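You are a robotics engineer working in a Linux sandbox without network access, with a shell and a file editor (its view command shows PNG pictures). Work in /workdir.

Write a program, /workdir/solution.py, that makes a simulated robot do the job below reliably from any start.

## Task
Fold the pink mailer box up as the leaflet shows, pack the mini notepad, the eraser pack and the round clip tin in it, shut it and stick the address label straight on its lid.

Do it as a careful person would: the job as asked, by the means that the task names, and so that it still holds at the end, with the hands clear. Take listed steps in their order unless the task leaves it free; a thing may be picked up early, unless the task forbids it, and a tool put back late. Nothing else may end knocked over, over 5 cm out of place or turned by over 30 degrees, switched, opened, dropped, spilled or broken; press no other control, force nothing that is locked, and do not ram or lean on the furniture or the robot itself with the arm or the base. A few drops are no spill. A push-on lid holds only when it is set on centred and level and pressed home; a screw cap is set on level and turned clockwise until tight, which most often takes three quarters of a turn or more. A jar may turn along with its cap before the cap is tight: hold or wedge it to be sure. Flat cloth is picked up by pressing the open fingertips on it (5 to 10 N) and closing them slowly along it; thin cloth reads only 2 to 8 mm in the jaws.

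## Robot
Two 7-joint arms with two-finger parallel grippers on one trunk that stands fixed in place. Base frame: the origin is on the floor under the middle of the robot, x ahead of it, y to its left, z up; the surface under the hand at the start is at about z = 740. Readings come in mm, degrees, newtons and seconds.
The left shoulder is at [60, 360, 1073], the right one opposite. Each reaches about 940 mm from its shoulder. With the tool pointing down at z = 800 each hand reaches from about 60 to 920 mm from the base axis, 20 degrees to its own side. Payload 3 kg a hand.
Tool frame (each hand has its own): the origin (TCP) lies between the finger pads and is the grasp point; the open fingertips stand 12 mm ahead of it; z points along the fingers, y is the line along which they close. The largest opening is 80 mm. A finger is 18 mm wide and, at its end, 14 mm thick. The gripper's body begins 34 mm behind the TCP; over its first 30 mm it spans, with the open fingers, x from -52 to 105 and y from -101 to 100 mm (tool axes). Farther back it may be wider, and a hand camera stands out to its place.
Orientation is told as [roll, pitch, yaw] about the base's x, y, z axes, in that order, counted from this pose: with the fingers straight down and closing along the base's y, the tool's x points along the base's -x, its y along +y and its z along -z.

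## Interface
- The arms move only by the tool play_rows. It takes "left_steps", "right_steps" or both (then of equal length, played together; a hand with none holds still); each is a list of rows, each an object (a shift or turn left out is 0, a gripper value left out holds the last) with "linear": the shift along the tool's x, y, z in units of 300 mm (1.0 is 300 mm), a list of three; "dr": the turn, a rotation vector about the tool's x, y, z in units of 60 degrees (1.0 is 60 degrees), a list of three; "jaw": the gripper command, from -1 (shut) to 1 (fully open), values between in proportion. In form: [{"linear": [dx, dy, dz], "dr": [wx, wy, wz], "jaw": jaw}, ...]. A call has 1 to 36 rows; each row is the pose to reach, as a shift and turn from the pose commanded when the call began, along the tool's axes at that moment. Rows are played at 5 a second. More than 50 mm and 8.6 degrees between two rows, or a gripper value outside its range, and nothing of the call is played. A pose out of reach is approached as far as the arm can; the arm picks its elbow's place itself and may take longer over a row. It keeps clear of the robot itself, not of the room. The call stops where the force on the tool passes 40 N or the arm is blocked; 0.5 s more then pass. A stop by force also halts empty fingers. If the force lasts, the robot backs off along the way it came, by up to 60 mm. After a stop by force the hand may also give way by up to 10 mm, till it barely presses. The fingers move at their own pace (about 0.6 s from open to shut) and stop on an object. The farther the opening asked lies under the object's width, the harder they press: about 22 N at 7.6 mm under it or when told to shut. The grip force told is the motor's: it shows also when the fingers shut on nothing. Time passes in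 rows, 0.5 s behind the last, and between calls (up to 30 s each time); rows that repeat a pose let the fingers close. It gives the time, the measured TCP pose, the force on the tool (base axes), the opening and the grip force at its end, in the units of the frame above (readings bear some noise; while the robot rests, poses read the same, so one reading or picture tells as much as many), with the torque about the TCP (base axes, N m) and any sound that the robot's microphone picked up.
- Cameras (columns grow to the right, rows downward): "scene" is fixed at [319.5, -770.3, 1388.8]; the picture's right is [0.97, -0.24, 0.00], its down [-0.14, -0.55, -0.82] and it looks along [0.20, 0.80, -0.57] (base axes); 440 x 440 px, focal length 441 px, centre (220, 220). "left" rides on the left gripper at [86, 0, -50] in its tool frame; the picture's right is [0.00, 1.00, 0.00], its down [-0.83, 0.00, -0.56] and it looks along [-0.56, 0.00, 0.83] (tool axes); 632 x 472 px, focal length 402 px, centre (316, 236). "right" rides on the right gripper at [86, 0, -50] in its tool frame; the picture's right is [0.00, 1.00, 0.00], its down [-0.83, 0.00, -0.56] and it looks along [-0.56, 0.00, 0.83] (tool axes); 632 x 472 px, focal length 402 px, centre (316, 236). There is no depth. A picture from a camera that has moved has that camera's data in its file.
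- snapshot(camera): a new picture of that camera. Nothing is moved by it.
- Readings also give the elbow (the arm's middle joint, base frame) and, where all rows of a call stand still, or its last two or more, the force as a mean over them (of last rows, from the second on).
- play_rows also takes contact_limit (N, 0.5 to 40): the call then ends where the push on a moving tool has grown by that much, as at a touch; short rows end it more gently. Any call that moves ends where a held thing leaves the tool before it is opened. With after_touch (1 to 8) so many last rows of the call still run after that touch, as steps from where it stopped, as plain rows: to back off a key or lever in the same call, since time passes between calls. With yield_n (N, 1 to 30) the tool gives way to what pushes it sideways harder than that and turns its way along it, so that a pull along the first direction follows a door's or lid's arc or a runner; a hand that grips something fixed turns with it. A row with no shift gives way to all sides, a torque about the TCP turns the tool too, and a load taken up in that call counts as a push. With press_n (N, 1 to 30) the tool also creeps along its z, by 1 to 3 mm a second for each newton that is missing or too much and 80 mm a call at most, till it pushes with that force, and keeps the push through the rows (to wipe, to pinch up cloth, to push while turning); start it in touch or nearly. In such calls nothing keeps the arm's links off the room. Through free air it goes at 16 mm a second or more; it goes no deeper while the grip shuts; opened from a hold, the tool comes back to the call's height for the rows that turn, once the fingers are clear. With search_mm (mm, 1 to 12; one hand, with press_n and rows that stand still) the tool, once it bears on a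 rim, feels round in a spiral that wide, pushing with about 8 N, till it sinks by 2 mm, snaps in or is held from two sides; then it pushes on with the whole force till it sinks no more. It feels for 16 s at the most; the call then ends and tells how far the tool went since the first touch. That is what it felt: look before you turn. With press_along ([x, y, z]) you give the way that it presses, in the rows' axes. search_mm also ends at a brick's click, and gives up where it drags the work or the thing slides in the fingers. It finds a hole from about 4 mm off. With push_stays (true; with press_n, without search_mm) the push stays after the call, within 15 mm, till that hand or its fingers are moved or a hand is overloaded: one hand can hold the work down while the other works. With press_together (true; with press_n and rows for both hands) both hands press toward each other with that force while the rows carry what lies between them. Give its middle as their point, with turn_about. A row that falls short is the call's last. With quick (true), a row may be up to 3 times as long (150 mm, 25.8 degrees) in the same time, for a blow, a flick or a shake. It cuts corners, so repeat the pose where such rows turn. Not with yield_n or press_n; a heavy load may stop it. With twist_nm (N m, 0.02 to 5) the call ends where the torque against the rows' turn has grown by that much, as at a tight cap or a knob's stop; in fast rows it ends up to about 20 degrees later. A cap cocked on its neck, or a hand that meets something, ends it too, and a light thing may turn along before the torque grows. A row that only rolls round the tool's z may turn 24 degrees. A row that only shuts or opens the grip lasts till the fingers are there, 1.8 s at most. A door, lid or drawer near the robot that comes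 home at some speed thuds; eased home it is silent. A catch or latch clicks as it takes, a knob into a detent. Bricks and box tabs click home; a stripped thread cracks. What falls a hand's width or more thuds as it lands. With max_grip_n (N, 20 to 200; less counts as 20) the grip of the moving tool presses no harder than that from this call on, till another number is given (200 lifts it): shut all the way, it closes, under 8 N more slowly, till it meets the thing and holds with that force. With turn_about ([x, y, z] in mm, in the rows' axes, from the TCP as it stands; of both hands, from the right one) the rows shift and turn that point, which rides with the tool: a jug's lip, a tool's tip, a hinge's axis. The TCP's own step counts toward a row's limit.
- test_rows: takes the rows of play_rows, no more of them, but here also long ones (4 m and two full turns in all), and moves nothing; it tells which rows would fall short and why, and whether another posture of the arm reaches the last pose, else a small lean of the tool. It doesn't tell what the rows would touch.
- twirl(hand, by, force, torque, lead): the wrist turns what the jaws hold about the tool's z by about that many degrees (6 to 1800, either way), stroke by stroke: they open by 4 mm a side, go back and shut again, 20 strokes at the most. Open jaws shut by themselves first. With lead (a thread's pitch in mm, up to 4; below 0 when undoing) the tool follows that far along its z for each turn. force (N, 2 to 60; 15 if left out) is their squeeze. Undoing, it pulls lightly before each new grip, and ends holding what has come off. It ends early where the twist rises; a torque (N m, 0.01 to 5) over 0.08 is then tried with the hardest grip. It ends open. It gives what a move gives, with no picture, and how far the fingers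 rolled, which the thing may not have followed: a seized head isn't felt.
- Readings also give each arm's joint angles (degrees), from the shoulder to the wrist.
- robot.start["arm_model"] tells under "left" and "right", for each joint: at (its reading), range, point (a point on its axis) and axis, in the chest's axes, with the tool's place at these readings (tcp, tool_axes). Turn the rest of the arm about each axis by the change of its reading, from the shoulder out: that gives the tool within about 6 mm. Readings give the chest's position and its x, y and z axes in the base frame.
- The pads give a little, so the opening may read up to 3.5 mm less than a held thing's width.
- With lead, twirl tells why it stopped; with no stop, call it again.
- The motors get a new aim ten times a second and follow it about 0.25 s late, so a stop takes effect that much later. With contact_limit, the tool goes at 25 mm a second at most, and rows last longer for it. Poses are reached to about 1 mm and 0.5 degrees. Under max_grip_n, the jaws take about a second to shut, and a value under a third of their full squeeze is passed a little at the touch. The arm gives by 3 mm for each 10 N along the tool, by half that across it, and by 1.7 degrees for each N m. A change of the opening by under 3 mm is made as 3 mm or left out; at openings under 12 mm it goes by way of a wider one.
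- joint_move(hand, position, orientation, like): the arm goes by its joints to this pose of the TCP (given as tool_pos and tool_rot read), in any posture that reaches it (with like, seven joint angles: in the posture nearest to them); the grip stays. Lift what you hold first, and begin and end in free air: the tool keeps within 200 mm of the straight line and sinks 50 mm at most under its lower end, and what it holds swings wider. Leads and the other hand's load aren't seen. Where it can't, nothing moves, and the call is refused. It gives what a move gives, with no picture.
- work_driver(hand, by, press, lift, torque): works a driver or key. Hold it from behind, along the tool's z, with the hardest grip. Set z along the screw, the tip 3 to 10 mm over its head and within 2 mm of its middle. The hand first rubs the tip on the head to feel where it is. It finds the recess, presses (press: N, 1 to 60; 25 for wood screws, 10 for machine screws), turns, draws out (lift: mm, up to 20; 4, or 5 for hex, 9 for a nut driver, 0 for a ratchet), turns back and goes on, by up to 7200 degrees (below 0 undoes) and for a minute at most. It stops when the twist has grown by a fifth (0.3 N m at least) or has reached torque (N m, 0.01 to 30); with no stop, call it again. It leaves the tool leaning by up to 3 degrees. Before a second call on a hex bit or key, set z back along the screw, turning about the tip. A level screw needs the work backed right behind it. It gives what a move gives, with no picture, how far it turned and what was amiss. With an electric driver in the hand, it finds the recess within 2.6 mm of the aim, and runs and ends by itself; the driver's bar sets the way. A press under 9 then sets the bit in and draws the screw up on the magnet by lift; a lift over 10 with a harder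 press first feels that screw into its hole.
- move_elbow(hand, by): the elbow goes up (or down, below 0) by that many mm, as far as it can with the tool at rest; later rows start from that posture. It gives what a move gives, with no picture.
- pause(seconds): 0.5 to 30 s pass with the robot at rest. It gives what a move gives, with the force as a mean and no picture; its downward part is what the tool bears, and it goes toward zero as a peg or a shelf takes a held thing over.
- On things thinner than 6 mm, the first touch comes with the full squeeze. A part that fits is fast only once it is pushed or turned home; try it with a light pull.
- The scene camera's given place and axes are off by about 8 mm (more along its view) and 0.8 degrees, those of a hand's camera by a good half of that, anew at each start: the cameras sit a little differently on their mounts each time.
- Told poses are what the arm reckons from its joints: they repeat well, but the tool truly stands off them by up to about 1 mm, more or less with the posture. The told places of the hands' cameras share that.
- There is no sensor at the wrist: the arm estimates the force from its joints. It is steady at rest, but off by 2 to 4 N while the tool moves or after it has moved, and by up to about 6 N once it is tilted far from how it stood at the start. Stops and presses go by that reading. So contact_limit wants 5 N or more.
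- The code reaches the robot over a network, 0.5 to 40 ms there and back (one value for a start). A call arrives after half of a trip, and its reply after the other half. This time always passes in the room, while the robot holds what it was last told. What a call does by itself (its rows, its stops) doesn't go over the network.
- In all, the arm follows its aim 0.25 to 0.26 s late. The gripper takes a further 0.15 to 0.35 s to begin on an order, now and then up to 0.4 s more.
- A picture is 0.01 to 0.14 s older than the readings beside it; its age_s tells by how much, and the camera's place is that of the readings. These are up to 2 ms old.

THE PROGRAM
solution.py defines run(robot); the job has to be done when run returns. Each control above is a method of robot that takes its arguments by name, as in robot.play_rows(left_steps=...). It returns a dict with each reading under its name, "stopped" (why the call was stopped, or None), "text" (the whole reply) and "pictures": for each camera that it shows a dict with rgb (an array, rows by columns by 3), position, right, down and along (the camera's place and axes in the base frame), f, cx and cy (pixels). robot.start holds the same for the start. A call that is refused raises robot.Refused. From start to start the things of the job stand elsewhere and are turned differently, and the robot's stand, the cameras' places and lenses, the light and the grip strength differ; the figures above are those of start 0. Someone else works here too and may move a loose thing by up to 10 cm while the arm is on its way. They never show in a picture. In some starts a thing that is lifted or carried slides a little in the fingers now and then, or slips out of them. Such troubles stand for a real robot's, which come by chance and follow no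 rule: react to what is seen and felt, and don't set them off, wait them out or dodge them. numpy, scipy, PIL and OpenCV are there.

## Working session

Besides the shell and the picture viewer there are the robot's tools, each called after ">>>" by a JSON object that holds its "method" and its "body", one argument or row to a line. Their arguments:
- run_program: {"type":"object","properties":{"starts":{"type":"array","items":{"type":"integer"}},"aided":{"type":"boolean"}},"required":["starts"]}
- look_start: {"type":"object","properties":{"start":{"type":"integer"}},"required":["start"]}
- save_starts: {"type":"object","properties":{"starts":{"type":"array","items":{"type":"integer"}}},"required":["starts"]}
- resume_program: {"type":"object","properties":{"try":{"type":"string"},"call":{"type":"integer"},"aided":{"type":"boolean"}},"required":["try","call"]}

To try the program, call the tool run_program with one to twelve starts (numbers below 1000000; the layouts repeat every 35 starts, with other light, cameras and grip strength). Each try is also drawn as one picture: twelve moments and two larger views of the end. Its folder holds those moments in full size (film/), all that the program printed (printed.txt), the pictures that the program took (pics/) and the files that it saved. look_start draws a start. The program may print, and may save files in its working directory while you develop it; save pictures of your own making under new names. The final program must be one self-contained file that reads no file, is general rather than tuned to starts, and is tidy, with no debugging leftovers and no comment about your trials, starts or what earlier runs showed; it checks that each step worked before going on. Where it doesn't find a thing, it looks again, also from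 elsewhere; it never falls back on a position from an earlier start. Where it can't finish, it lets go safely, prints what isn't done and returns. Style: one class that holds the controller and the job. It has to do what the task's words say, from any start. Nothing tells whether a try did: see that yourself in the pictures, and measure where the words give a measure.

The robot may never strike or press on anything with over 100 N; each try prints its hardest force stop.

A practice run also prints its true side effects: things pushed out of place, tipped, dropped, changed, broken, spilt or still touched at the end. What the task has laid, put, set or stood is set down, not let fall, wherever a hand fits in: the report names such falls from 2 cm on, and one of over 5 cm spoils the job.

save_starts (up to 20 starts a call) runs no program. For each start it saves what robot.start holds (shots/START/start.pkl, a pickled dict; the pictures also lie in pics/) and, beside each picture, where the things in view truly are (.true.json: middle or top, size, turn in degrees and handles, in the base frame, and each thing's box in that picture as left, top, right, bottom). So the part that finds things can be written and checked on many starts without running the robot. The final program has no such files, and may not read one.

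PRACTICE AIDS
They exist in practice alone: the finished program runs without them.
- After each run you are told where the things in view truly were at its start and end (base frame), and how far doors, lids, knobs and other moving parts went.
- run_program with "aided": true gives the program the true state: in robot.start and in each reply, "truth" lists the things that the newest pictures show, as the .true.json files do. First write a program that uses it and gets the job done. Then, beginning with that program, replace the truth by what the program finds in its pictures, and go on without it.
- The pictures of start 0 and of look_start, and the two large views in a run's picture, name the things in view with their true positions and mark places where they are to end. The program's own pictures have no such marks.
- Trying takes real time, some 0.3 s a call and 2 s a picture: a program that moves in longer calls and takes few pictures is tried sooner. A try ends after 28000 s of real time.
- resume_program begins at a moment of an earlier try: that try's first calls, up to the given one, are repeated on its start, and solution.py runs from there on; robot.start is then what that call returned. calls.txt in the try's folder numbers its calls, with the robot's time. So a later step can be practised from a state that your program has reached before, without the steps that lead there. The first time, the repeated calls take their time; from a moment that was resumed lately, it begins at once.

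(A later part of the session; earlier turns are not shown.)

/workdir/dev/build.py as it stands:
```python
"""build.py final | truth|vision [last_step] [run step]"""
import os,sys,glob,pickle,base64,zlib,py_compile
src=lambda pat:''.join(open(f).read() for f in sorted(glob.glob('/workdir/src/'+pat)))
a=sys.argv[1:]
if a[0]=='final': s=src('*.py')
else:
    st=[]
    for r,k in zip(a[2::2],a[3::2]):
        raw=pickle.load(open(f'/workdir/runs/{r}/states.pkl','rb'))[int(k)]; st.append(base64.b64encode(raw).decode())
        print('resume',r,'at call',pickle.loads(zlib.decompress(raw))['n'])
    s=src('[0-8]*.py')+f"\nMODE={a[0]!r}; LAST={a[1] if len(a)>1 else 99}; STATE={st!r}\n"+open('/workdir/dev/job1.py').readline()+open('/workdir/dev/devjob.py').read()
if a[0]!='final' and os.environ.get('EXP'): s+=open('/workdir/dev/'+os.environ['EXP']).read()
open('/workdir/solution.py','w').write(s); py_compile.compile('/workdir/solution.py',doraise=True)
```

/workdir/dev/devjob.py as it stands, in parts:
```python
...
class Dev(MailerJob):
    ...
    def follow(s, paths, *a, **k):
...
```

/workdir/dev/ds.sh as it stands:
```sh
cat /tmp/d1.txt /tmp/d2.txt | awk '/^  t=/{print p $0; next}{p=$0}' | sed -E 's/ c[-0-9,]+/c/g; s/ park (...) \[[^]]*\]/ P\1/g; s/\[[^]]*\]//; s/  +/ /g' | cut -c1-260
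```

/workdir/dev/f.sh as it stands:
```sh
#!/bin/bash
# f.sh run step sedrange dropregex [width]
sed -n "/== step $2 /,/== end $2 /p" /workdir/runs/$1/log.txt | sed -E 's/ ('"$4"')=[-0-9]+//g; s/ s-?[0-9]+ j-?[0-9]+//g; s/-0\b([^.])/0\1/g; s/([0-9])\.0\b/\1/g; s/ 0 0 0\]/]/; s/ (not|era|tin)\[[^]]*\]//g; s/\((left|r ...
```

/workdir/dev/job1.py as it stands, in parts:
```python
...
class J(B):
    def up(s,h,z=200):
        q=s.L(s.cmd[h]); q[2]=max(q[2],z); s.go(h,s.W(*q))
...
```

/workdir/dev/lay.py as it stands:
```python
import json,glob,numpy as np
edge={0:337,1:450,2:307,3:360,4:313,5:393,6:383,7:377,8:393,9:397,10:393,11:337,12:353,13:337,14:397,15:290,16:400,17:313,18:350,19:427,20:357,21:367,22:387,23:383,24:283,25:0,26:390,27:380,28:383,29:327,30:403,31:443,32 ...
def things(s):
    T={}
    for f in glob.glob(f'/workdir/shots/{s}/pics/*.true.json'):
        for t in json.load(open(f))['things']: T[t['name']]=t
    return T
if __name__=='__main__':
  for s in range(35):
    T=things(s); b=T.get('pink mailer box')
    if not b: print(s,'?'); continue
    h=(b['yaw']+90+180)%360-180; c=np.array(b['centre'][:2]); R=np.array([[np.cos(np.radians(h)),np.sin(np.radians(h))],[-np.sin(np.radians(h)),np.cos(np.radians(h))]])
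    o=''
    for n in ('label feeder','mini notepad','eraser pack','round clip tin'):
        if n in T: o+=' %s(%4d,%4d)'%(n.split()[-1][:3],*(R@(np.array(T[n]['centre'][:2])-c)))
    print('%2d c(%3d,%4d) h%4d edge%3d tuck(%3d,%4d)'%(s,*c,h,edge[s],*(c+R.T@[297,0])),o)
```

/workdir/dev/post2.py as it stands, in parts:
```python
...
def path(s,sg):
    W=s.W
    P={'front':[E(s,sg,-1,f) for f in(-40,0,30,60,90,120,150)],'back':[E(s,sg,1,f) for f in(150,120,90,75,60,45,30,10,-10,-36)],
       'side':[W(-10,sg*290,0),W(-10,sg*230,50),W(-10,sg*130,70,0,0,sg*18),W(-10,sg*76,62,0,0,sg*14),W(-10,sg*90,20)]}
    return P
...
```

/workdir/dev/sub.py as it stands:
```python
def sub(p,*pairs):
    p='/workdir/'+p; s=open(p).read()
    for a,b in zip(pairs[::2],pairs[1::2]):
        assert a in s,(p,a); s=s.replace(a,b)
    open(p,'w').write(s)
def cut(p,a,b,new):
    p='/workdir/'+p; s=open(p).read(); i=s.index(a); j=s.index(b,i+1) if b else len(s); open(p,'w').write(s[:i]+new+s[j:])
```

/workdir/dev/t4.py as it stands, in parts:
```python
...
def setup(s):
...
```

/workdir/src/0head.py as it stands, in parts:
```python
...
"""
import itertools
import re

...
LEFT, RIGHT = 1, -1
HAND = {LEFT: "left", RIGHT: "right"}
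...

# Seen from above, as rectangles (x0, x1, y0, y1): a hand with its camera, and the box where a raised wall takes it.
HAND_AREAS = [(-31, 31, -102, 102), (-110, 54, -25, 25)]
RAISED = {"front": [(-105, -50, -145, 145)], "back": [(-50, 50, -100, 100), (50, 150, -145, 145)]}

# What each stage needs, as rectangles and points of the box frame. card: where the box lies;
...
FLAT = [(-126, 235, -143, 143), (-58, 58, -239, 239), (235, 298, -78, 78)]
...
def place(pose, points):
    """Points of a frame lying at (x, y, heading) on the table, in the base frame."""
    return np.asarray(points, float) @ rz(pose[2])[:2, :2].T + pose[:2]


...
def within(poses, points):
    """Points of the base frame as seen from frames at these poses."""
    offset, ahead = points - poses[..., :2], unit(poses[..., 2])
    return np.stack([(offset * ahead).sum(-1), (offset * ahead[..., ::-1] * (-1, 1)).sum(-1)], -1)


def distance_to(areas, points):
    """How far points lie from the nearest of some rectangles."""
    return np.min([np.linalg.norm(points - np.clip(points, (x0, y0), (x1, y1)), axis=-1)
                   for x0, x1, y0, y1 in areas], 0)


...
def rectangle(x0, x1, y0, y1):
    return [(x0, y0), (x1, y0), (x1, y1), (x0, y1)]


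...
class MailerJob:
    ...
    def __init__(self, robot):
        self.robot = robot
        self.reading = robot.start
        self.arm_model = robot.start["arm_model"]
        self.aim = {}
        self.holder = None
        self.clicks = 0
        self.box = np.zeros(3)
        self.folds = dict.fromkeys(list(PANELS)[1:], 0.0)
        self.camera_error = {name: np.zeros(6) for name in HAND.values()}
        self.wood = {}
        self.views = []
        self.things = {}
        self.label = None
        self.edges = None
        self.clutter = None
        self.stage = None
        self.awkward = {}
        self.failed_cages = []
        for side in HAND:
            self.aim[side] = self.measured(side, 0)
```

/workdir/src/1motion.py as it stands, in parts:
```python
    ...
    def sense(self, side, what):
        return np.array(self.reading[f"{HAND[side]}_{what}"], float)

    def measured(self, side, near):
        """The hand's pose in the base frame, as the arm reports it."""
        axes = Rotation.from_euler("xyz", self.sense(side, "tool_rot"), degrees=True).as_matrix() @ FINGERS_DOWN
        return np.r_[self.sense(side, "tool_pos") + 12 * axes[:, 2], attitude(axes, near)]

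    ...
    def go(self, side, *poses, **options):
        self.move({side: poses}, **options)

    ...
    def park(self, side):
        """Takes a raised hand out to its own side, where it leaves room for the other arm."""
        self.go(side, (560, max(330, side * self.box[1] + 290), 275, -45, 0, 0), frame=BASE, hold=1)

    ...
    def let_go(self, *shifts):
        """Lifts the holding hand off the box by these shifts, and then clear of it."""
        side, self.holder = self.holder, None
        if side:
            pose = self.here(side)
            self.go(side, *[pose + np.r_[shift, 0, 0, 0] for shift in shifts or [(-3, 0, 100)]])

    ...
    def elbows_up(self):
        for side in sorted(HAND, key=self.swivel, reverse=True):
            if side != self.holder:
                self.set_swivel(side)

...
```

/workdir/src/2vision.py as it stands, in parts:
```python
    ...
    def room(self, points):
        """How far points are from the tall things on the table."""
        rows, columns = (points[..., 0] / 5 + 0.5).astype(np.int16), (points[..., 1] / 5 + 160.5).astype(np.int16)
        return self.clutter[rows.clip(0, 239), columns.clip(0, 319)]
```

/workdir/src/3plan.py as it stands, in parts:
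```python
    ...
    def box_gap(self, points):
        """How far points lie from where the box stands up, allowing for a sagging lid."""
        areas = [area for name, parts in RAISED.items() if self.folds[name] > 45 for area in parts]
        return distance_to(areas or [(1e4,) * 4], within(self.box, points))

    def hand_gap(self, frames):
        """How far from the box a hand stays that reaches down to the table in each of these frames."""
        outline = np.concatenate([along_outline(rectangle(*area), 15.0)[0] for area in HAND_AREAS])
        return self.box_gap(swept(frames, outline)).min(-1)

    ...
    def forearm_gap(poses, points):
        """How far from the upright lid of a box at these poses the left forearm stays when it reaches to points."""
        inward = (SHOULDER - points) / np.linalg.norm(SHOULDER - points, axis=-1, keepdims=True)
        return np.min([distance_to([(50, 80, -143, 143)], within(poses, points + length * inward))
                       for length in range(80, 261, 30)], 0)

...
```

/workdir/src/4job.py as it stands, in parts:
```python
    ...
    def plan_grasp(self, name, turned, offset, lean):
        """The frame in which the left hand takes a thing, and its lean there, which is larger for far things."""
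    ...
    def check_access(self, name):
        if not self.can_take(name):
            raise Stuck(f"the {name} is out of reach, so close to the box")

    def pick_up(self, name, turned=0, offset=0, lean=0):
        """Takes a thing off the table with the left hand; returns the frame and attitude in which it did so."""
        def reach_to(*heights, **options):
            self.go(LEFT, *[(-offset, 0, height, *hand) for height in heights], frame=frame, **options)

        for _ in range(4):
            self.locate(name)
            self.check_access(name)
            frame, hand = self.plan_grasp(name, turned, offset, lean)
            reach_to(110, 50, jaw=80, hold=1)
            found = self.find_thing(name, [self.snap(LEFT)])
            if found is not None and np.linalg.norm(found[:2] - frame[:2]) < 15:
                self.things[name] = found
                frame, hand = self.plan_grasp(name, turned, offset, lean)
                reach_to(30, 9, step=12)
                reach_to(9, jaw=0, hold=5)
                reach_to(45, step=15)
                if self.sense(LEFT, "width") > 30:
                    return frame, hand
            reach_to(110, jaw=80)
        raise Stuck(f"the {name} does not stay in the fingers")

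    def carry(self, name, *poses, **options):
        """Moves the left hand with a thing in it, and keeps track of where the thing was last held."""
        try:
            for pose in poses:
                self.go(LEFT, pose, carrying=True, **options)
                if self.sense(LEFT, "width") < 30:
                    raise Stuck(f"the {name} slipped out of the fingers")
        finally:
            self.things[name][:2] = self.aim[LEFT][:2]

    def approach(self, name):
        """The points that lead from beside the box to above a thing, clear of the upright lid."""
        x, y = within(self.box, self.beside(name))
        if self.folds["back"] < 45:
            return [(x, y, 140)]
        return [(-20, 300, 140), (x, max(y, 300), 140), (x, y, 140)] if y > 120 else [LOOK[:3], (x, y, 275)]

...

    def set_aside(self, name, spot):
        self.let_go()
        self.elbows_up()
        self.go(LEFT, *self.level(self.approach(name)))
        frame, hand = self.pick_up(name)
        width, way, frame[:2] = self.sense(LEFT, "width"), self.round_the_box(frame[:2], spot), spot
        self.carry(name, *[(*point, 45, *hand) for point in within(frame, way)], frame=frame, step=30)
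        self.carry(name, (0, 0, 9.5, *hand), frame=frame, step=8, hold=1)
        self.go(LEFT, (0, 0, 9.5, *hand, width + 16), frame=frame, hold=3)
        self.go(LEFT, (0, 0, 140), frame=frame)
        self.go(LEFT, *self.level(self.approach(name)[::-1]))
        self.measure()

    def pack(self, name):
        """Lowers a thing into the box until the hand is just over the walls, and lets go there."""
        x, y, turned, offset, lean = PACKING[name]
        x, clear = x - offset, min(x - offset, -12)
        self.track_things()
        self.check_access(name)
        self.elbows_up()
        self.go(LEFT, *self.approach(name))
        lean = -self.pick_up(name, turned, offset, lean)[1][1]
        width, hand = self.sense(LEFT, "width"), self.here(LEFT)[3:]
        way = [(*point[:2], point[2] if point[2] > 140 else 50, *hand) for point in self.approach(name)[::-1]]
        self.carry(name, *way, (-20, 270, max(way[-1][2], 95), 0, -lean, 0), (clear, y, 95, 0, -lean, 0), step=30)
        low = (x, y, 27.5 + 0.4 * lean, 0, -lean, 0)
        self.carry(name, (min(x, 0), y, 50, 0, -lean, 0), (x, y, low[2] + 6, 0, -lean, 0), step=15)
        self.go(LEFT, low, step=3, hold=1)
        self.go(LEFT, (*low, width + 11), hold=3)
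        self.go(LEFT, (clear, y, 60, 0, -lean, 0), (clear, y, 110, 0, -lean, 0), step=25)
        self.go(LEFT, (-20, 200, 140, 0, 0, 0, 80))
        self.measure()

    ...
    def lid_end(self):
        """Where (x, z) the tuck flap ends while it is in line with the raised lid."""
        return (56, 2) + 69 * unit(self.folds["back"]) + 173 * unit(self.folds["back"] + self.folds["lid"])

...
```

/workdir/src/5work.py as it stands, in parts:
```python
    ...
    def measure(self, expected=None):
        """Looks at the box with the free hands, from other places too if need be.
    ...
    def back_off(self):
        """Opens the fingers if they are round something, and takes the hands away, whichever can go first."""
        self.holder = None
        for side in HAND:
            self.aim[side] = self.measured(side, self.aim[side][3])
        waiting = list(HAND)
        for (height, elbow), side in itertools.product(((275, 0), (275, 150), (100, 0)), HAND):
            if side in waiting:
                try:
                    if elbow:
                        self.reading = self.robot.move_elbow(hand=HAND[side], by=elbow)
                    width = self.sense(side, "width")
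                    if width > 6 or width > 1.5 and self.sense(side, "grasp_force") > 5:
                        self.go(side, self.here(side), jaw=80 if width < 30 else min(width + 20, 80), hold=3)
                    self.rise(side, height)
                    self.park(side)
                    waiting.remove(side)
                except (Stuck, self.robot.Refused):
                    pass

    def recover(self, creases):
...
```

```bash
cd /workdir; sed -n '/== step 15 /,$p' runs/100_start66/log.txt | sed -n '16,20p' | cut -c1-70; sed -n '496,502p' runs/100_start66/calls.txt | cut -c1-100; cat > dev/e5.py <<'E'

_init = Dev.__init__
def _i(s, robot):
    _init(s, robot)
    s.first = 14; s.stage = 'packing'; s.things = {'tin': np.r_[place(s.box, (-22, 91)), 0]}
    for h in HAND: s.aim[h] = s.measured(h, -60 * h)
    s.measure()
Dev.__init__ = _i
E
EXP=e5.py python dev/build.py vision 99 100_start66 15
```

```text
973 #495 park:342 r[10.7 291 275 -43 -0 0] F[0 1.0 2.0] w79.4 g0 s0 j3
975 #496 measure:1569 l[-24 214 275 -60 -4.7 9.1] F[0 0 0] w79.4 g0 s1
975 fit 0.96 [540 -89 1.4] | true lw=90 lr=88 rbe=90 rw=90 rr=89 riw=9
979 #499 pack:1082 l[-21 91 275 -0 -0 -0] F[2.0 0 -1.0] w79.4 g0 s-2 j
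980 #500 locate:992 l[-20 90 275 -0 -0 0] F[1.0 -1.0 -0] w79.4 g0 s-2 
496 975.1 s play_rows
497 975.2 s snapshot
498 975.3 s snapshot
499 979.0 s play_rows
500 979.9 s play_rows
501 980.0 s snapshot
502 982.3 s play_rows
resume 100_start66 at call 477
```

>>> {"method": "resume_program", "body": {
  "try": "100_start66",
  "call": 498,
  "aided": true
}}

```text
start 66: the program ran to its end; ended at 1312 s after 154 calls; force stops 3, the hardest at 51 N; side effects: order tin was dropped, not set down; round clip tin was let fall 7 cm into its place; picture: runs/101_start66/film.png
truly, at the start (base frame, mm): pink mailer box middle [558.0, -160.0, 741.0], turned -98.0 degrees; mini notepad middle [495.0, 79.0, 748.0], turned -114.0 degrees; pink mailer box inside top [562.0, -160.0, 743.0], turned -98.0 degrees; eraser pack middle [585.0, 172.0, 748.0], turned 176.0 degrees; round clip tin middle [714.0, 140.0, 748.0], turned 112.0 degrees; address label middle [557.0, -497.0, 815.0], turned -76.0 degrees; pink mailer box right wall top middle [535.0, -324.0, 741.0], turned to 0.0 degrees (shut 90.0, open 0.0); pink mailer box right outer wall middle [540.0, -287.0, 741.0], turned to -0.0 degrees (shut 90.0, open 0.0); pink mailer box right back ear middle [631.0, -286.0, 741.0], turned to 0.0 degrees (shut 90.0, open 0.0); pink mailer box right inner wall middle [529.0, -361.0, 741.0], turned to 0.0 degrees (shut 90.0, open 0.0); label feeder middle [599.0, -487.0, 777.0], turned -76.0 degrees; pink mailer box right lid wing middle [721.0, -292.0, 741.0], turned to 0.0 degrees (shut 90.0, open 0.0); pink mailer box right front ear middle [453.0, -261.0, 741.0], turned to -0.0 degrees (shut 90.0, open 0.0); pink mailer box back wall middle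 [648.0, -173.0, 741.0], turned to -0.0 degrees (shut 90.0, open 0.0); pink mailer box lid middle [737.0, -185.0, 741.0], turned to -0.0 degrees (shut 90.0, open 0.0); pink mailer box left inner wall middle [587.0, 41.0, 741.0], turned to 0.0 degrees (shut 90.0, open 0.0)
truly, at the end (base frame, mm): pink mailer box middle [531.0, -159.0, 741.0], turned -92.0 degrees; address label middle [537.0, -177.0, 810.0], turned -91.0 degrees; pink mailer box right wall top middle [528.0, -249.0, 811.0], turned to 88.3 degrees (shut 90.0, open 0.0); pink mailer box lid middle [531.0, -159.0, 808.0], turned to 91.5 degrees (shut 90.0, open 0.0); pink mailer box right lid wing middle [530.0, -235.0, 783.0], turned to 103.0 degrees (shut 90.0, open 0.0); pink mailer box right inner wall middle [528.0, -245.0, 777.0], turned to 91.1 degrees (shut 90.0, open 0.0); pink mailer box right front ear middle [497.0, -248.0, 775.0], turned to 89.5 degrees (shut 90.0, open 0.0); pink mailer box right outer wall middle [528.0, -252.0, 776.0], turned to 89.6 degrees (shut 90.0, open 0.0); pink mailer box front wall middle [474.0, -157.0, 776.0], turned to 89.4 degrees (shut 90.0, open 0.0); pink mailer box tuck flap middle [477.0, -157.0, 775.0], turned to 88.2 degrees (shut 90.0, open 0.0); pink mailer box back wall middle [587.0, -160.0, 776.0], turned to 90.9 degrees (shut 90.0, open 0.0); pink mailer box left wall top middle [533.0, -68.0, 811.0], turned to 86.1 degrees (shut 90.0, open 0.0); pink mailer box left lid wing middle [535.0, -81.0, 783.0], turned to 98.5 degrees (shut 90.0, open 0.0); pink mailer box left inner wall middle [533.0, -72.0, 777.0], turned to 93.3 degrees (shut 90.0, open 0.0); pink mailer box left outer wall middle [533.0, -65.0, 776.0], turned to 89.6 degrees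 (shut 90.0, open 0.0); label feeder middle [599.0, -487.0, 777.0], turned -76.0 degrees
truly, parts that move: pink mailer box right wall top turns from 90 (shut) to 0 (open) degrees: 0 at the start, -0.1 to 90.1 on the way, 88.3 at the end; pink mailer box right outer wall turns from 90 (shut) to 0 (open) degrees: -0 at the start, -0 to 90.4 on the way, 89.6 at the end; pink mailer box right back ear turns from 90 (shut) to 0 (open) degrees: 0 at the start, -42.2 to 152.4 on the way, 89.5 at the end; pink mailer box right inner wall turns from 90 (shut) to 0 (open) degrees: 0 at the start, -0.1 to 140.7 on the way, 91.1 at the end; pink mailer box right lid wing turns from 90 (shut) to 0 (open) degrees: 0 at the start, 0 to 172 on the way, 103 at the end; pink mailer box right front ear turns from 90 (shut) to 0 (open) degrees: -0 at the start, -41.6 to 155.1 on the way, 89.5 at the end; pink mailer box back wall turns from 90 (shut) to 0 (open) degrees: -0 at the start, -0 to 152.8 on the way, 90.9 at the end; pink mailer box lid turns from 90 (shut) to 0 (open) degrees: -0 at the start, -2.7 to 91.5 on the way, 91.5 at the end
pack the tin: the tin is out of reach, so close to the box
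  ! pack 1118 left hand out of reach, approached as far as the arm can: row 9 (row 9: the arm would meet the other arm; short by 9.0 mm and 0.0 degrees)
pack the tin: a pose is out of reach
  ! back_off 1646 row 5 (left hand): the force on the tool passed its limit at 51 N (the readings are from after the stop) (hand on the other arm); the comma
  step 14 pack the tin tries 2
  ! fold_lid_flaps 1460 row 7 (right hand): the held thing left the tool
  ! pat_label 1543 row 7 (right hand): the force on the tool passed its limit at 40 N (the readings are from after the stop)
end t=1311 step 18
```

```bash
cd /workdir; A='f|b|l|lbe|lfe|rbe|rfe|rw|rr|riw|rwg|lwg|lw|lr|liw|t'; dev/f.sh 101_start66 14 '1,70p' "$A" 150 | grep -v -E "^(park|back_off:1645|slide_box)"; sh dev/ds.sh
```

```text
step 14 pack the tin
measure:1605 l[-25 214 275 -60 -5.1 8.8] F[0 -1 1] w79.4 g0 r[-24 155 275 -60 -5.2 8.9] F[0 2 1] w79.4 g0 box[541 -90 2]
0.87 [541 -90 1.6] | true box[541 -90 2] | err [0 0.5 -0.4]
p[551 -198 -13.4]10 c[541 -162 1.6]4
slide:919 l[-38 -59 47 -105 -1.2 0.4] F[2 0 -1] w2.9 g23 box[552 -198 -14]
measure:1605 l[-57 319 276 -60 -4.9 9.1] F[0 -2 -1] w79.7 g0 r[-57 50 275 -60 -5 9.1] F[1 2 1] w79.4 g0 box[551 -197 -14]
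0.93 [552 -197 -13.8] | true box[551 -197 -14] | err [1.3 0 0]
pack:1114 l[-91 233 139 0 0 -0.3] F[-1 0 0] w79.7 g0 box[551 -197 -14]
locate:1017 l[-91 231 139] F[1 -1 0] w79.7 g0 box[551 -197 -14]
pick_up:1053 l[-94 231 50 -46 0 0] F[0 -2 0] w79.7 g0 box[551 -197 -14]
pick_up:1058 l[-92 232 9.5 -46 0 0] F[0 -2 0] w79.7 g0 box[551 -197 -14]
pick_up:1059 l[-92 233 9.5 -46 0 0] F[0 -2 0] w47.3 g23 box[551 -197 -14]
pick_up:1060 l[-92 233 45 -46 0 0] F[0 -1 0] w47.3 g23 box[551 -197 -14]
pack:1118 l[-93 232 50 -46 0 0] F[2 -1 -1] w47.3 g23 box[551 -197 -14]
pack:1118 l[-93 300 50 -46 0 0] F[0 -2 -2] w47.3 g23 box[551 -197 -14]
pack:1118 l[-20 300 50 -46 0 0] F[-1 1 -1] w47.3 g23 box[551 -197 -14]
pack:1118 l[-20 270 95 -0.3 0 0] F[0 -1 -1] w47.3 g23 box[551 -197 -14]
pack:1118 l[-22 34 95] F[1 0 -1] w47.3 g23 box[551 -197 -14] left hand out of reach, approached as far as the arm can: row 9 (row 9: the arm would mee
back_off:1646 l[-21 47 232 0.8 1.6 -3.6] F[2 1 0] w67.2 g0 box[551 -197 -14] row 5  force on the tool passed its limit at 51 N (the readings are from 
back_off:1646 l[-24 41 275 0 1.2 -1.9] F[2 -1 -1] w79.9 g0 box[551 -197 -14]
measure:1605 l[-57 318 276 -60 -5.2 9] F[0 -2 0] w79.9 g0 r[-58 51 276 -60 -4.8 9] F[0 0 2] w79.4 g0 box[551 -197 -14]
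0.94 [552 -197 -13.8] | true box[551 -197 -14] | err [1.2 0 0]
end 14 box[551 -197 -14]
 >509,17,-1 t=930 HITpick_up:-71/571[915 291 156] HITset_aside:-16/579[350 382][896 313 91]
30 Pnotcc >448,26,-4 Pnot Pera Ptin >528,170,-4 >538,98,-4 t=1022 
31 Pnotc >528,-124,2 >508,-28,12 >538,-124,2 t=921 
0 c Ptin >502,28,10 >542,-104,0 >522,-44,0 t=923 
1 cc >526,-11,8 >536,-47,-2 t=899 
2 cc >418,-7,2 Pera >508,41,7 >528,-43,2 t=952 HITear:-25/275[ 278 -162][804 -86 155]
3 Ptincc Pnot Pera >507,-37,14 >537,-61,-1 t=969 
4 Peracc >515,-87,2 Pnot >505,-3,7 >515,-87,2 Ptin t=998 HITslide:4/3[ -40 -236][ 471 -362 44]
5 ccccccccc Pnot Pera >507,17,12 >537,5,2 t=1133 
6 c Pnot Pera >539,-84,-3 Ptin t=928 
7 c >494,21,-3 Pnot >534,141,2 >534,-3,-3 >534,69,2 t=953 
8 Pnotcc >499,-3,-15 Ptin >599,117,-20 Pnot >559,9,10 t=991 
9 cccc >622,10,-7 Ptin >562,-62,-2 t=961 
10 cc Pnot >519,35,4 >539,-25,-1 t=927 
11 Pnotcc Ptin >533,-4,-3 >493,-4,-3 t=938 
12 cc >497,-5,4 Ptin >517,43,14 >537,-53,-1 t=929 
 >517,-24,1 t=868 
14 ccccccccc >484,29,-15 Pnot >564,173,-10 >544,17,0 t=1116 HITslide:4/3[-190 -147][ 607 -233 44] HITslide_blank:-10/0[-180 -167][ 608 -238 44]
15 cc >403,-15,0 >533,-75,-15 Pera Ptin >523,81,-5 >503,9,0 t=1010 
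16 cc >604,-24,-2 >544,-132,-2 t=893 
17 ccc Pnot >414,-40,-3 Pera >494,-64,17 >424,8,42 >514,-88,17 Ptin >494,-40,12 t=1097 
18 Ptincccccc >543,103,-6 >533,7,-1 t=1028 HITslide_blank:5/5[-180 -167][ 595 -240 44]
19 c Ptin >529,-75,1 t=878 
20 Pnot Ptincc Pera Ptin >547,59,4 >537,-1,-1 t=999 
21 c Pnot >531,103,5 >511,-53,-10 t=903 
22 cc Pera Ptin >565,131,-10 >535,-1,0 t=936 
24 cccccc >493,-12,0 Ptin >513,84,0 >523,-12,0 t=1036 HITslide_blank:-10/0[-104 267][ 405 -300 58] HITskimming:-10/1[-103 266][ 405 -299 54] HITslide:5/5[-99 263][ 406 -294 44]
25 Pnot Peracc >495,-22,-12 >645,38,-17 >575,-94,3 >505,2,-2 t=965 HITlet_go:-37/402[ 16 282][741 303 66] HITpick_up:-16/567[189 332][703 328 71] HITlocate_label:-40/0[ 361 -286][ 857 -294 246]
26 cc >543,29,-8 >543,-79,-3 t=883 
27 cc >501,-29,-1 Pera >601,67,-6 >591,-17,-1 t=963 
28 c >503,5,-3 Pera >573,113,-13 >533,5,-3 t=924 
29 Pera Ptincccc >514,-68,1 >574,28,-9 >584,-56,1 t=1016 HITslide_blank:-10/0[-176 -106][ 541 -381 58] HITskimming:-10/0[-175 -105][ 541 -380 54] HITslide:3/3[-172 -101][ 540 -375 44] HITear:-10/466[276 162][858 109 157]
32 c >491,-25,-10 >601,59,-20 Ptin >541,-1,0 t=1006 
33 c >492,-14,-13 >572,34,-13 >532,-26,-13 t=896 
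34 Pnotc >492,-10,1 Ptin >512,38,11 >542,-94,1 t=965 
```

```bash
cd /workdir; head -5 /tmp/d1.txt | cut -c1-420; grep -A3 "^25 " /tmp/d2.txt | cut -c1-420 | head -2; grep -A3 "^13 " /tmp/d1.txt | cut -c1-320; cat dev/t4.py | head -20 | cut -c1-200
```

```text
23 [528.6  17.   -6. ] park tin [670. 370.] c479,5,-11 park not [780. 380.] >539,173,-1 >489,17,4pack the eraser pack: the eraser pack is out of reach, so close to the box
 >509,17,-1
  t=930 HITpick_up:-71/571[373 364][915 291 156] HITset_aside:-16/579[350 382][896 313  91]
30 [548.1 -21.5   6.4] park not [770. 340.] c518,26,-4 c478,38,1 >448,26,-4 park not [800. 360.] park era [810. 270.] park tin [670. 370.] >528,170,-4 >538,98,-4
  t=1022 
25 [584.6 -22.5  28.4] park not [570. 370.] park era [600. 280.] c525,-34,23 c475,-22,28 >495,-22,-12 >645,38,-17 >575,-94,3 >505,2,-2
  t=965 HITlet_go:-37/402[ 16 282][741 303  66] HITpick_up:-16/567[189 332][703 328  71] HITlocate_label:-40/0[ 361 -286][ 857 -294  246]
13 [486.5 -72.3 -19. ] c437,-84,-4 >547,-24,1 >507,-84,6pack the notepad: the notepad is out of reach, so close to the box
 >517,-24,1
  t=868 
14 [633.5 -19.4 130.2] c624,5,130 c624,5,125 c604,5,95 c584,5,75 c574,5,60 c574,5,55 c544,17,30 c504,29,10 c494,29,5 >484,29,-15 park not [760. 210.] >564,173,-10 >544,17,0
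from vis import *
from lay import edge
NM={'notepad':'mini notepad','eraser pack':'eraser pack','tin':'round clip tin'}
def setup(s):
    j=MailerJob(FakeRobot); R=sorted(r for r in glob.glob(f'/workdir/runs/*_start*/states.pkl') if int(r.split('start')[1].split('/')[0])%35==s)
    import zlib
    for r in R[::-1]:
        st=pickle.load(open(r,'rb'))
        if 1 in st: j.__dict__.update(pickle.loads(zlib.decompress(st[1]))); return j,0,0
    T=things(s); tr=lambda n:np.r_[T[n]['centre'][:2],wrap(T[n]['yaw']+90)]
    j.box=tr('pink mailer box'); j.things={n:tr(m) for n,m in NM.items()}; j.label=tr('address label'); j.edges=[(0,edge[s] or 337),(-90,-400)]
    cells=np.moveaxis(np.mgrid[0:1200:5,-800:800:5],0,-1).astype(float)
    free=distance_to([(-22,105,-60,60)],within(j.label,cells))>0
    j.clutter=5*ndimage.distance_transform_edt(free)-15*ndimage.distance_transform_edt(~free); return j,0,0
```

```bash
cd /workdir; cat > /tmp/g.py <<'E'
import sys; sys.path.insert(0,'dev')
from vis import *
import t4
from PIL import Image
ims=[]
for L,box in ((23,(489,17,4)),(13,(507,-84,6)),(25,(505,2,-2))):
    j,_,_=t4.setup(L); print(L,j.edges,{k:v.round() for k,v in j.things.items()},j.label.round())
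    b0=j.box; j.box=np.array(box,float); j.folds.update(front=90,back=90)
    for n in j.things:
        f=j.plan_grasp(n,0,0,0)[0]; print('  ',n,within(j.box,f[:2]).round(),'yaw',f[2].round(),'hand',j.hand_gap(f).round(),'fore',j.forearm_gap(j.box,f[:2]).round(),'room',j.room(f[:2]).round())
    im=np.zeros((240,320,3),np.uint8); im[...]=np.clip(j.clutter,0,150)[...,None]; im[j.clutter<=0]=(255,0,0)
    im=cv2.resize(im,None,fx=2,fy=2,interpolation=0)
    px=lambda p:(int((p[1]+800)/2.5),int(p[0]/2.5))
    for n,t in j.things.items(): cv2.circle(im,px(t),12,{'n':(255,255,0),'e':(0,255,0),'t':(0,128,255)}[n[0]],2)
    for a in FLAT: cv2.polylines(im,[np.array([px(p) for p in place(b0,rectangle(*a))])],True,(255,150,200))
    cv2.line(im,px((j.edges[0][1],-800)),px((j.edges[0][1],800)),(255,255,255)); cv2.line(im,px((0,-j.edges[1][1])),px((1200,-j.edges[1][1])),(255,255,255))
    ims.append(im[120:400,150:520][::-1,::-1])
Image.fromarray(np.hstack(ims)).save('/tmp/a.png')
E
python /tmp/g.py
```

```text
23 [(np.float64(0.0), np.int64(392)), (np.float64(-90.0), np.int64(-448))] {'notepad': array([818., 336.,  48.]), 'eraser pack': array([673., 203., 149.]), 'tin': array([523., 306., -67.])} [ 496. -333.   31.]
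   notepad [351. 295.] yaw 48.0 hand 140.0 fore 179.0 room 73.0
   eraser pack [197. 173.] yaw -31.0 hand 0.0 fore 66.0 room 215.0
   tin [ 54. 286.] yaw 0.0 hand 37.0 fore 174.0 room 365.0
13 [(np.float64(0.0), np.int64(344)), (np.float64(-90.0), np.int64(-301))] {'notepad': array([692.,  95., 128.]), 'eraser pack': array([712., 226.,  77.]), 'tin': array([426., 214.,  -9.])} [ 443. -475.  -20.]
   notepad [202. 159.] yaw -52.0 hand 0.0 fore 73.0 room 163.0
   eraser pack [237. 287.] yaw 77.0 hand 56.0 fore 185.0 room 223.0
   tin [-49. 305.] yaw 0.0 hand 57.0 fore 262.0 room 453.0
25 [(np.float64(45.0), np.int64(239)), (np.float64(-45.0), np.int64(98))] {'notepad': array([357., 101., 111.]), 'eraser pack': array([609., 233., 178.]), 'tin': array([495., 291., -58.])} [ 870. -317.   15.]
   notepad [-151.   94.] yaw -69.0 hand 0.0 fore 263.0 room 408.0
   eraser pack [ 96. 234.] yaw -2.0 hand 0.0 fore 111.0 room 127.0
   tin [-20. 288.] yaw 0.0 hand 42.0 fore 215.0 room 196.0
```

View /tmp/a.png

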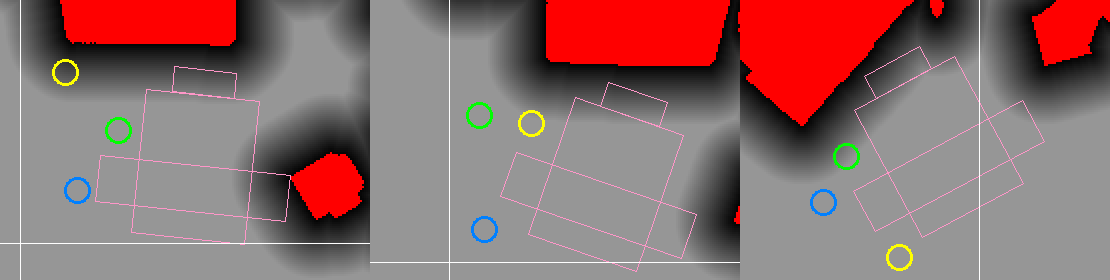

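```bash
cd /workdir; grep -n -A3 "def lid_end" src/4job.py; sed -n '/^class MailerJob/,$p' src/0head.py; cat > /tmp/e.py <<'E'
import sys; sys.path.insert(0,'dev')
from sub import sub
sub('src/0head.py',
'''# Seen from above, as rectangles (x0, x1, y0, y1): a hand with its camera, and the box where a raised wall takes it.
HAND_AREAS = [(-31, 31, -102, 102), (-110, 54, -25, 25)]
RAISED = {"front": [(-105, -50, -145, 145)], "back": [(-50, 50, -100, 100), (50, 150, -145, 145)]}
''',
'''# A hand with its camera, seen from above, as rectangles (x0, x1, y0, y1).
HAND_AREAS = [(-31, 31, -102, 102), (-110, 54, -25, 25)]
''')
sub('src/3plan.py',
'''        """How far points lie from where the box stands up, allowing for a sagging lid."""
        areas = [area for name, parts in RAISED.items() if self.folds[name] > 45 for area in parts]
        return distance_to(areas or [(1e4,) * 4], within(self.box, points))
''',
'''        """How far points lie from those parts of the box that stand up."""
        parts = {"front": [(-105, -50, -145, 145)],
                 "back": [(-50, 50, -100, 100), (50, np.clip(self.lid_end()[0] + 30, 85, 150), -145, 145)]}
        areas = [area for name in parts if self.folds[name] > 45 for area in parts[name]]
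        return distance_to(areas or [(1e4,) * 4], within(self.box, points))
''')
sub('src/4job.py',
'''                reach_to(9, jaw=0, hold=5)
''',
'''                reach_to(9, jaw=0, hold=5)
                self.trail = [self.aim[LEFT] + (0, 0, 0.5, 0, 0, 0)]
''',
'''            for pose in poses:
                self.go(LEFT, pose, carrying=True, **options)
''',
'''            for pose in poses:
                self.trail.append(self.aim[LEFT])
                self.go(LEFT, pose, carrying=True, **options)
''',
'''    def approach(self, name):
''',
'''    def release(self, pose, opening, **options):
        self.go(LEFT, pose, jaw=opening, hold=3, **options)
        self.trail = []

    def put_back(self):
        """Takes a thing that is still in the fingers after trouble back the way it came, down to the table."""
        trail, self.trail = self.trail, []
        if trail and self.sense(LEFT, "width") > 30 and self.sense(LEFT, "grasp_force") > 5:
            self.aim[LEFT] = self.measured(LEFT, self.aim[LEFT][3])
            self.follow({LEFT: [np.r_[pose, np.nan] for pose in trail[::-1]]}, step=20, hold=2)

    def approach(self, name):
''',
'''    def set_aside(self, name, spot):
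        self.let_go()
        self.elbows_up()
''',
'''    def set_aside(self, name, spot):
        self.let_go()
        self.elbows_up()
        self.park(RIGHT)
''',
'''        self.go(LEFT, (0, 0, 9.5, *hand, width + 16), frame=frame, hold=3)
''',
'''        self.release((0, 0, 9.5, *hand), width + 16, frame=frame)
''',
'''        self.check_access(name)
        self.elbows_up()
''',
'''        self.check_access(name)
        self.elbows_up()
        self.park(RIGHT)
''',
'''        self.go(LEFT, (*low, width + 11), hold=3)
''',
'''        self.release(low, width + 11)
''')
sub('src/5work.py',
'''        self.holder = None
        for side in HAND:
            self.aim[side] = self.measured(side, self.aim[side][3])
''',
'''        self.holder = None
        with contextlib.suppress(Stuck, self.robot.Refused):
            self.put_back()
        for side in HAND:
            self.aim[side] = self.measured(side, self.aim[side][3])
''',
'''                try:
                    if elbow:''',
'''                with contextlib.suppress(Stuck, self.robot.Refused):
                    if elbow:''',
'''                    waiting.remove(side)
                except (Stuck, self.robot.Refused):
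                    pass
''','''                    waiting.remove(side)
''')
sub('src/0head.py','import itertools\n','import contextlib\nimport itertools\n')
E
python /tmp/e.py
```

```text
306:    def lid_end(self):
307-        """Where (x, z) the tuck flap ends while it is in line with the raised lid."""
308-        return (56, 2) + 69 * unit(self.folds["back"]) + 173 * unit(self.folds["back"] + self.folds["lid"])
309-
class MailerJob:
    """The controller of both arms, what the cameras tell about the table, and the steps of the job."""

    def __init__(self, robot):
        self.robot = robot
        self.reading = robot.start
        self.arm_model = robot.start["arm_model"]
        self.aim = {}
        self.holder = None
        self.clicks = 0
        self.box = np.zeros(3)
        self.folds = dict.fromkeys(list(PANELS)[1:], 0.0)
        self.camera_error = {name: np.zeros(6) for name in HAND.values()}
        self.wood = {}
        self.views = []
        self.things = {}
        self.label = None
        self.edges = None
        self.clutter = None
        self.stage = None
        self.awkward = {}
        self.failed_cages = []
        for side in HAND:
            self.aim[side] = self.measured(side, 0)
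```

```bash
cd /workdir; python - <<'E'
import sys; sys.path.insert(0,'dev')
from sub import sub
sub('src/0head.py',"        self.holder = None\n","        self.holder = None\n        self.trail = []\n")
E
python dev/build.py final; (KIN=0 timeout 200 python dev/dry.py 23 > /tmp/d1.txt 2>&1 &) ; KIN=0 timeout 200 python dev/dry.py 13 > /tmp/d2.txt 2>&1; sleep 12; cut -c1-250 /tmp/d1.txt /tmp/d2.txt; python dev/build.py vision
```

```text
23 [528.6  17.   -6. ] park tin [670. 370.] c479,5,-11 park not [780. 380.] park era [430. 400.] >539,173,-1 >539,29,-1
  t=991 HITpick_up:-71/571[373 364][915 291 156] HITset_aside:-16/579[350 382][896 313  91]
13 [486.5 -72.3 -19. ] c437,-84,-4 park not [810. 250.] >547,-24,1 park era [760. 150.]
  t=914 
```

>>> {"method": "run_program", "body": {
  "starts": [128,135,136,118,130,119,129,134,122,113],
  "aided": true
}}

```text
start 128: the program ran to its end; ended at 1119 s after 519 calls; force stops 1, the hardest at 40 N; side effects: none; picture: runs/102_start128/film.png
truly, at the start (base frame, mm): pink mailer box middle [529.0, 17.0, 741.0], turned -96.0 degrees; mini notepad middle [818.0, 337.0, 748.0], turned 138.0 degrees; pink mailer box inside top [533.0, 17.0, 743.0], turned -96.0 degrees; eraser pack middle [674.0, 204.0, 748.0], turned -122.0 degrees; round clip tin middle [522.0, 308.0, 748.0], turned -121.0 degrees; address label middle [496.0, -333.0, 815.0], turned -59.0 degrees; label feeder middle [533.0, -311.0, 777.0], turned -59.0 degrees; pink mailer box left inner wall middle [550.0, 219.0, 741.0], turned to 0.0 degrees (shut 90.0, open 0.0); pink mailer box left wall top middle [546.0, 182.0, 741.0], turned to 0.0 degrees (shut 90.0, open 0.0); pink mailer box left front ear middle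 [452.0, 141.0, 741.0], turned to -0.0 degrees (shut 90.0, open 0.0); pink mailer box left outer wall middle [542.0, 145.0, 741.0], turned to -0.0 degrees (shut 90.0, open 0.0); pink mailer box right inner wall middle [508.0, -185.0, 741.0], turned to 0.0 degrees (shut 90.0, open 0.0); pink mailer box right back ear middle [606.0, -106.0, 741.0], turned to 0.0 degrees (shut 90.0, open 0.0); pink mailer box right wall top middle [512.0, -148.0, 741.0], turned to 0.0 degrees (shut 90.0, open 0.0); pink mailer box right lid wing middle [697.0, -108.0, 741.0], turned to 0.0 degrees (shut 90.0, open 0.0); pink mailer box right outer wall middle [516.0, -110.0, 741.0], turned to -0.0 degrees (shut 90.0, open 0.0)
truly, at the end (base frame, mm): address label middle [497.0, -14.0, 810.0], turned -86.0 degrees; pink mailer box right wall top middle [496.0, -86.0, 811.0], turned to 87.9 degrees (shut 90.0, open 0.0); pink mailer box left wall top middle [487.0, 94.0, 811.0], turned to 86.8 degrees (shut 90.0, open 0.0); label feeder middle [532.0, -311.0, 777.0], turned -59.0 degrees; pink mailer box right outer wall middle [496.0, -90.0, 776.0], turned to 89.6 degrees (shut 90.0, open 0.0); pink mailer box right lid wing middle [497.0, -72.0, 783.0], turned to 103.1 degrees (shut 90.0, open 0.0); pink mailer box left outer wall middle [487.0, 97.0, 776.0], turned to 89.6 degrees (shut 90.0, open 0.0); pink mailer box left lid wing middle [490.0, 82.0, 783.0], turned to 98.6 degrees (shut 90.0, open 0.0); pink mailer box right inner wall middle [496.0, -82.0, 777.0], turned to 91.5 degrees (shut 90.0, open 0.0); pink mailer box left inner wall middle [488.0, 90.0, 777.0], turned to 92.6 degrees (shut 90.0, open 0.0); pink mailer box lid middle [492.0, 4.0, 808.0], turned to 91.5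 degrees (shut 90.0, open 0.0); pink mailer box back wall middle [548.0, 7.0, 776.0], turned to 90.9 degrees (shut 90.0, open 0.0); pink mailer box front wall middle [435.0, 1.0, 776.0], turned to 89.4 degrees (shut 90.0, open 0.0); pink mailer box tuck flap middle [438.0, 1.0, 775.0], turned to 88.1 degrees (shut 90.0, open 0.0); purple drawer frame middle [495.0, -490.0, 763.0], turned -90.0 degrees; yellow drawer frame middle [620.0, -490.0, 763.0], turned -90.0 degrees
truly, parts that move: pink mailer box left inner wall turns from 90 (shut) to 0 (open) degrees: 0 at the start, 0 to 134 on the way, 92.6 at the end; pink mailer box left wall top turns from 90 (shut) to 0 (open) degrees: 0 at the start, -0.5 to 89.1 on the way, 86.8 at the end; pink mailer box left front ear turns from 90 (shut) to 0 (open) degrees: -0 at the start, -43.9 to 150 on the way, 89.5 at the end; pink mailer box left outer wall turns from 90 (shut) to 0 (open) degrees: -0 at the start, -0.6 to 90.5 on the way, 89.6 at the end; pink mailer box right inner wall turns from 90 (shut) to 0 (open) degrees: 0 at the start, 0 to 140.6 on the way, 91.5 at the end; pink mailer box right back ear turns from 90 (shut) to 0 (open) degrees: 0 at the start, -43.2 to 155.4 on the way, 89.5 at the end; pink mailer box right wall top turns from 90 (shut) to 0 (open) degrees: 0 at the start, 0 to 89.5 on the way, 87.9 at the end; pink mailer box right lid wing turns from 90 (shut) to 0 (open) degrees: 0 at the start, 0 to 172 on the way, 103.1 at the end
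16 survey [529 17.8 -5.6] [0 398 -90 -451] [499 -333 31]
  ! raise_lid 1212 row 5 (left hand): the force on the tool passed its limit at 40 N (the readings are from after the stop)
  ! pick_up 1062 the left forearm leant on something, up to 8 N
  ! fold_lid_flaps 1477 row 4 (right hand): the held thing left the tool
end t=1118 step 18

start 135: the program ran to its end; ended at 1222 s after 589 calls; force stops 0; side effects: none; picture: runs/102_start135/film.png
truly, at the start (base frame, mm): pink mailer box middle [548.0, -22.0, 741.0], turned -83.0 degrees; mini notepad middle [552.0, 288.0, 748.0], turned -109.0 degrees; pink mailer box inside top [552.0, -21.0, 743.0], turned -83.0 degrees; eraser pack middle [716.0, 242.0, 748.0], turned -175.0 degrees; round clip tin middle [653.0, 349.0, 748.0], turned 105.0 degrees; address label middle [665.0, -225.0, 815.0], turned -99.0 degrees; pink mailer box right wall top middle [568.0, -187.0, 741.0], turned to 0.0 degrees (shut 90.0, open 0.0); pink mailer box right inner wall middle [572.0, -224.0, 741.0], turned to 0.0 degrees (shut 90.0, open 0.0); pink mailer box right outer wall middle [563.0, -149.0, 741.0], turned to -0.0 degrees (shut 90.0, open 0.0); label feeder middle [708.0, -232.0, 777.0], turned -99.0 degrees; pink mailer box right front ear middle [473.0, -147.0, 741.0], turned to -0.0 degrees (shut 90.0, open 0.0); pink mailer box right back ear middle [651.0, -126.0, 741.0], turned to 0.0 degrees (shut 90.0, open 0.0); pink mailer box right lid wing middle [740.0, -108.0, 741.0], turned to 0.0 degrees (shut 90.0, open 0.0); pink mailer box front wall middle [458.0, -32.0, 741.0], turned to 0.0 degrees (shut 90.0, open 0.0); pink mailer box back wall middle [639.0, -11.0, 741.0], turned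 to -0.0 degrees (shut 90.0, open 0.0); pink mailer box left inner wall middle [525.0, 180.0, 741.0], turned to 0.0 degrees (shut 90.0, open 0.0)
truly, at the end (base frame, mm): pink mailer box middle [524.0, 105.0, 741.0], turned -90.0 degrees; address label middle [525.0, 85.0, 810.0], turned -89.0 degrees; pink mailer box left wall top middle [523.0, 195.0, 810.0], turned to 92.4 degrees (shut 90.0, open 0.0); pink mailer box left lid wing middle [525.0, 184.0, 783.0], turned to 98.0 degrees (shut 90.0, open 0.0); pink mailer box left outer wall middle [523.0, 199.0, 776.0], turned to 89.6 degrees (shut 90.0, open 0.0); pink mailer box left inner wall middle [523.0, 192.0, 776.0], turned to 87.0 degrees (shut 90.0, open 0.0); pink mailer box right wall top middle [525.0, 15.0, 811.0], turned to 87.0 degrees (shut 90.0, open 0.0); pink mailer box lid middle [525.0, 105.0, 808.0], turned to 91.5 degrees (shut 90.0, open 0.0); pink mailer box right outer wall middle [525.0, 12.0, 776.0], turned to 89.6 degrees (shut 90.0, open 0.0); pink mailer box front wall middle [467.0, 105.0, 776.0], turned to 89.4 degrees (shut 90.0, open 0.0); pink mailer box tuck flap middle [470.0, 105.0, 775.0], turned to 88.1 degrees (shut 90.0, open 0.0); pink mailer box right lid wing middle [526.0, 29.0, 783.0], turned to 103.0 degrees (shut 90.0, open 0.0); pink mailer box right inner wall middle [525.0, 19.0, 777.0], turned to 92.4 degrees (shut 90.0, open 0.0); pink mailer box back wall middle [580.0, 106.0, 776.0], turned to 90.9 degrees (shut 90.0, open 0.0); label feeder middle [708.0, -232.0, 777.0], turned -99.0 degrees
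truly, parts that move: pink mailer box right wall top turns from 90 (shut) to 0 (open) degrees: 0 at the start, 0 to 89.4 on the way, 87 at the end; pink mailer box right inner wall turns from 90 (shut) to 0 (open) degrees: 0 at the start, 0 to 140.8 on the way, 92.4 at the end; pink mailer box right outer wall turns from 90 (shut) to 0 (open) degrees: -0 at the start, -0 to 90.5 on the way, 89.6 at the end; pink mailer box right front ear turns from 90 (shut) to 0 (open) degrees: -0 at the start, -42 to 159.8 on the way, 89.5 at the end; pink mailer box right back ear turns from 90 (shut) to 0 (open) degrees: 0 at the start, -43.8 to 154.5 on the way, 89.5 at the end; pink mailer box right lid wing turns from 90 (shut) to 0 (open) degrees: 0 at the start, 0 to 172 on the way, 103 at the end; pink mailer box front wall turns from 90 (shut) to 0 (open) degrees: 0 at the start, 0 to 152.8 on the way, 89.4 at the end; pink mailer box back wall turns from 90 (shut) to 0 (open) degrees: -0 at the start, -0.1 to 153.4 on the way, 90.9 at the end
16 survey [548 -22 6.8] [0 392 -90 -397] [665 -224 171]
  ! fold_side_wall 1394 row 4 (right hand): the held thing left the tool
  ! latch 1414 row 4 (right hand): the held thing left the tool
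  ! press_ridge_home 1430 row 6 (right hand): the held thing left the tool
  ! fold_side_wall 1394 row 5 (left hand): the held thing left the tool
  ! latch 1414 row 4 (left hand): the held thing left the tool
  ! fold_lid_flaps 1477 row 4 (right hand): the held thing left the tool
end t=1222 step 18

start 136: the program ran to its end; ended at 1044 s after 513 calls; force stops 0; side effects: none; picture: runs/102_start136/film.png
truly, at the start (base frame, mm): pink mailer box middle [558.0, -160.0, 741.0], turned -98.0 degrees; mini notepad middle [495.0, 79.0, 748.0], turned -114.0 degrees; pink mailer box inside top [562.0, -161.0, 743.0], turned -98.0 degrees; eraser pack middle [585.0, 172.0, 748.0], turned 176.0 degrees; round clip tin middle [714.0, 140.0, 748.0], turned 112.0 degrees; address label middle [557.0, -497.0, 815.0], turned -76.0 degrees; pink mailer box right outer wall middle [540.0, -287.0, 741.0], turned to -0.0 degrees (shut 90.0, open 0.0); pink mailer box right wall top middle [535.0, -324.0, 741.0], turned to 0.0 degrees (shut 90.0, open 0.0); pink mailer box right front ear middle [453.0, -261.0, 741.0], turned to -0.0 degrees (shut 90.0, open 0.0); pink mailer box left inner wall middle [587.0, 41.0, 741.0], turned to 0.0 degrees (shut 90.0, open 0.0); pink mailer box right inner wall middle [529.0, -361.0, 741.0], turned to 0.0 degrees (shut 90.0, open 0.0); pink mailer box left wall top middle [581.0, 4.0, 741.0], turned to 0.0 degrees (shut 90.0, open 0.0); pink mailer box right back ear middle [630.0, -287.0, 741.0], turned to 0.0 degrees (shut 90.0, open 0.0); pink mailer box front wall middle [468.0, -147.0, 741.0], turned to 0.0 degrees (shut 90.0, open 0.0); pink mailer box left outer wall middle [576.0, -33.0, 741.0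], turned to -0.0 degrees (shut 90.0, open 0.0); pink mailer box back wall middle [648.0, -173.0, 741.0], turned to -0.0 degrees (shut 90.0, open 0.0)
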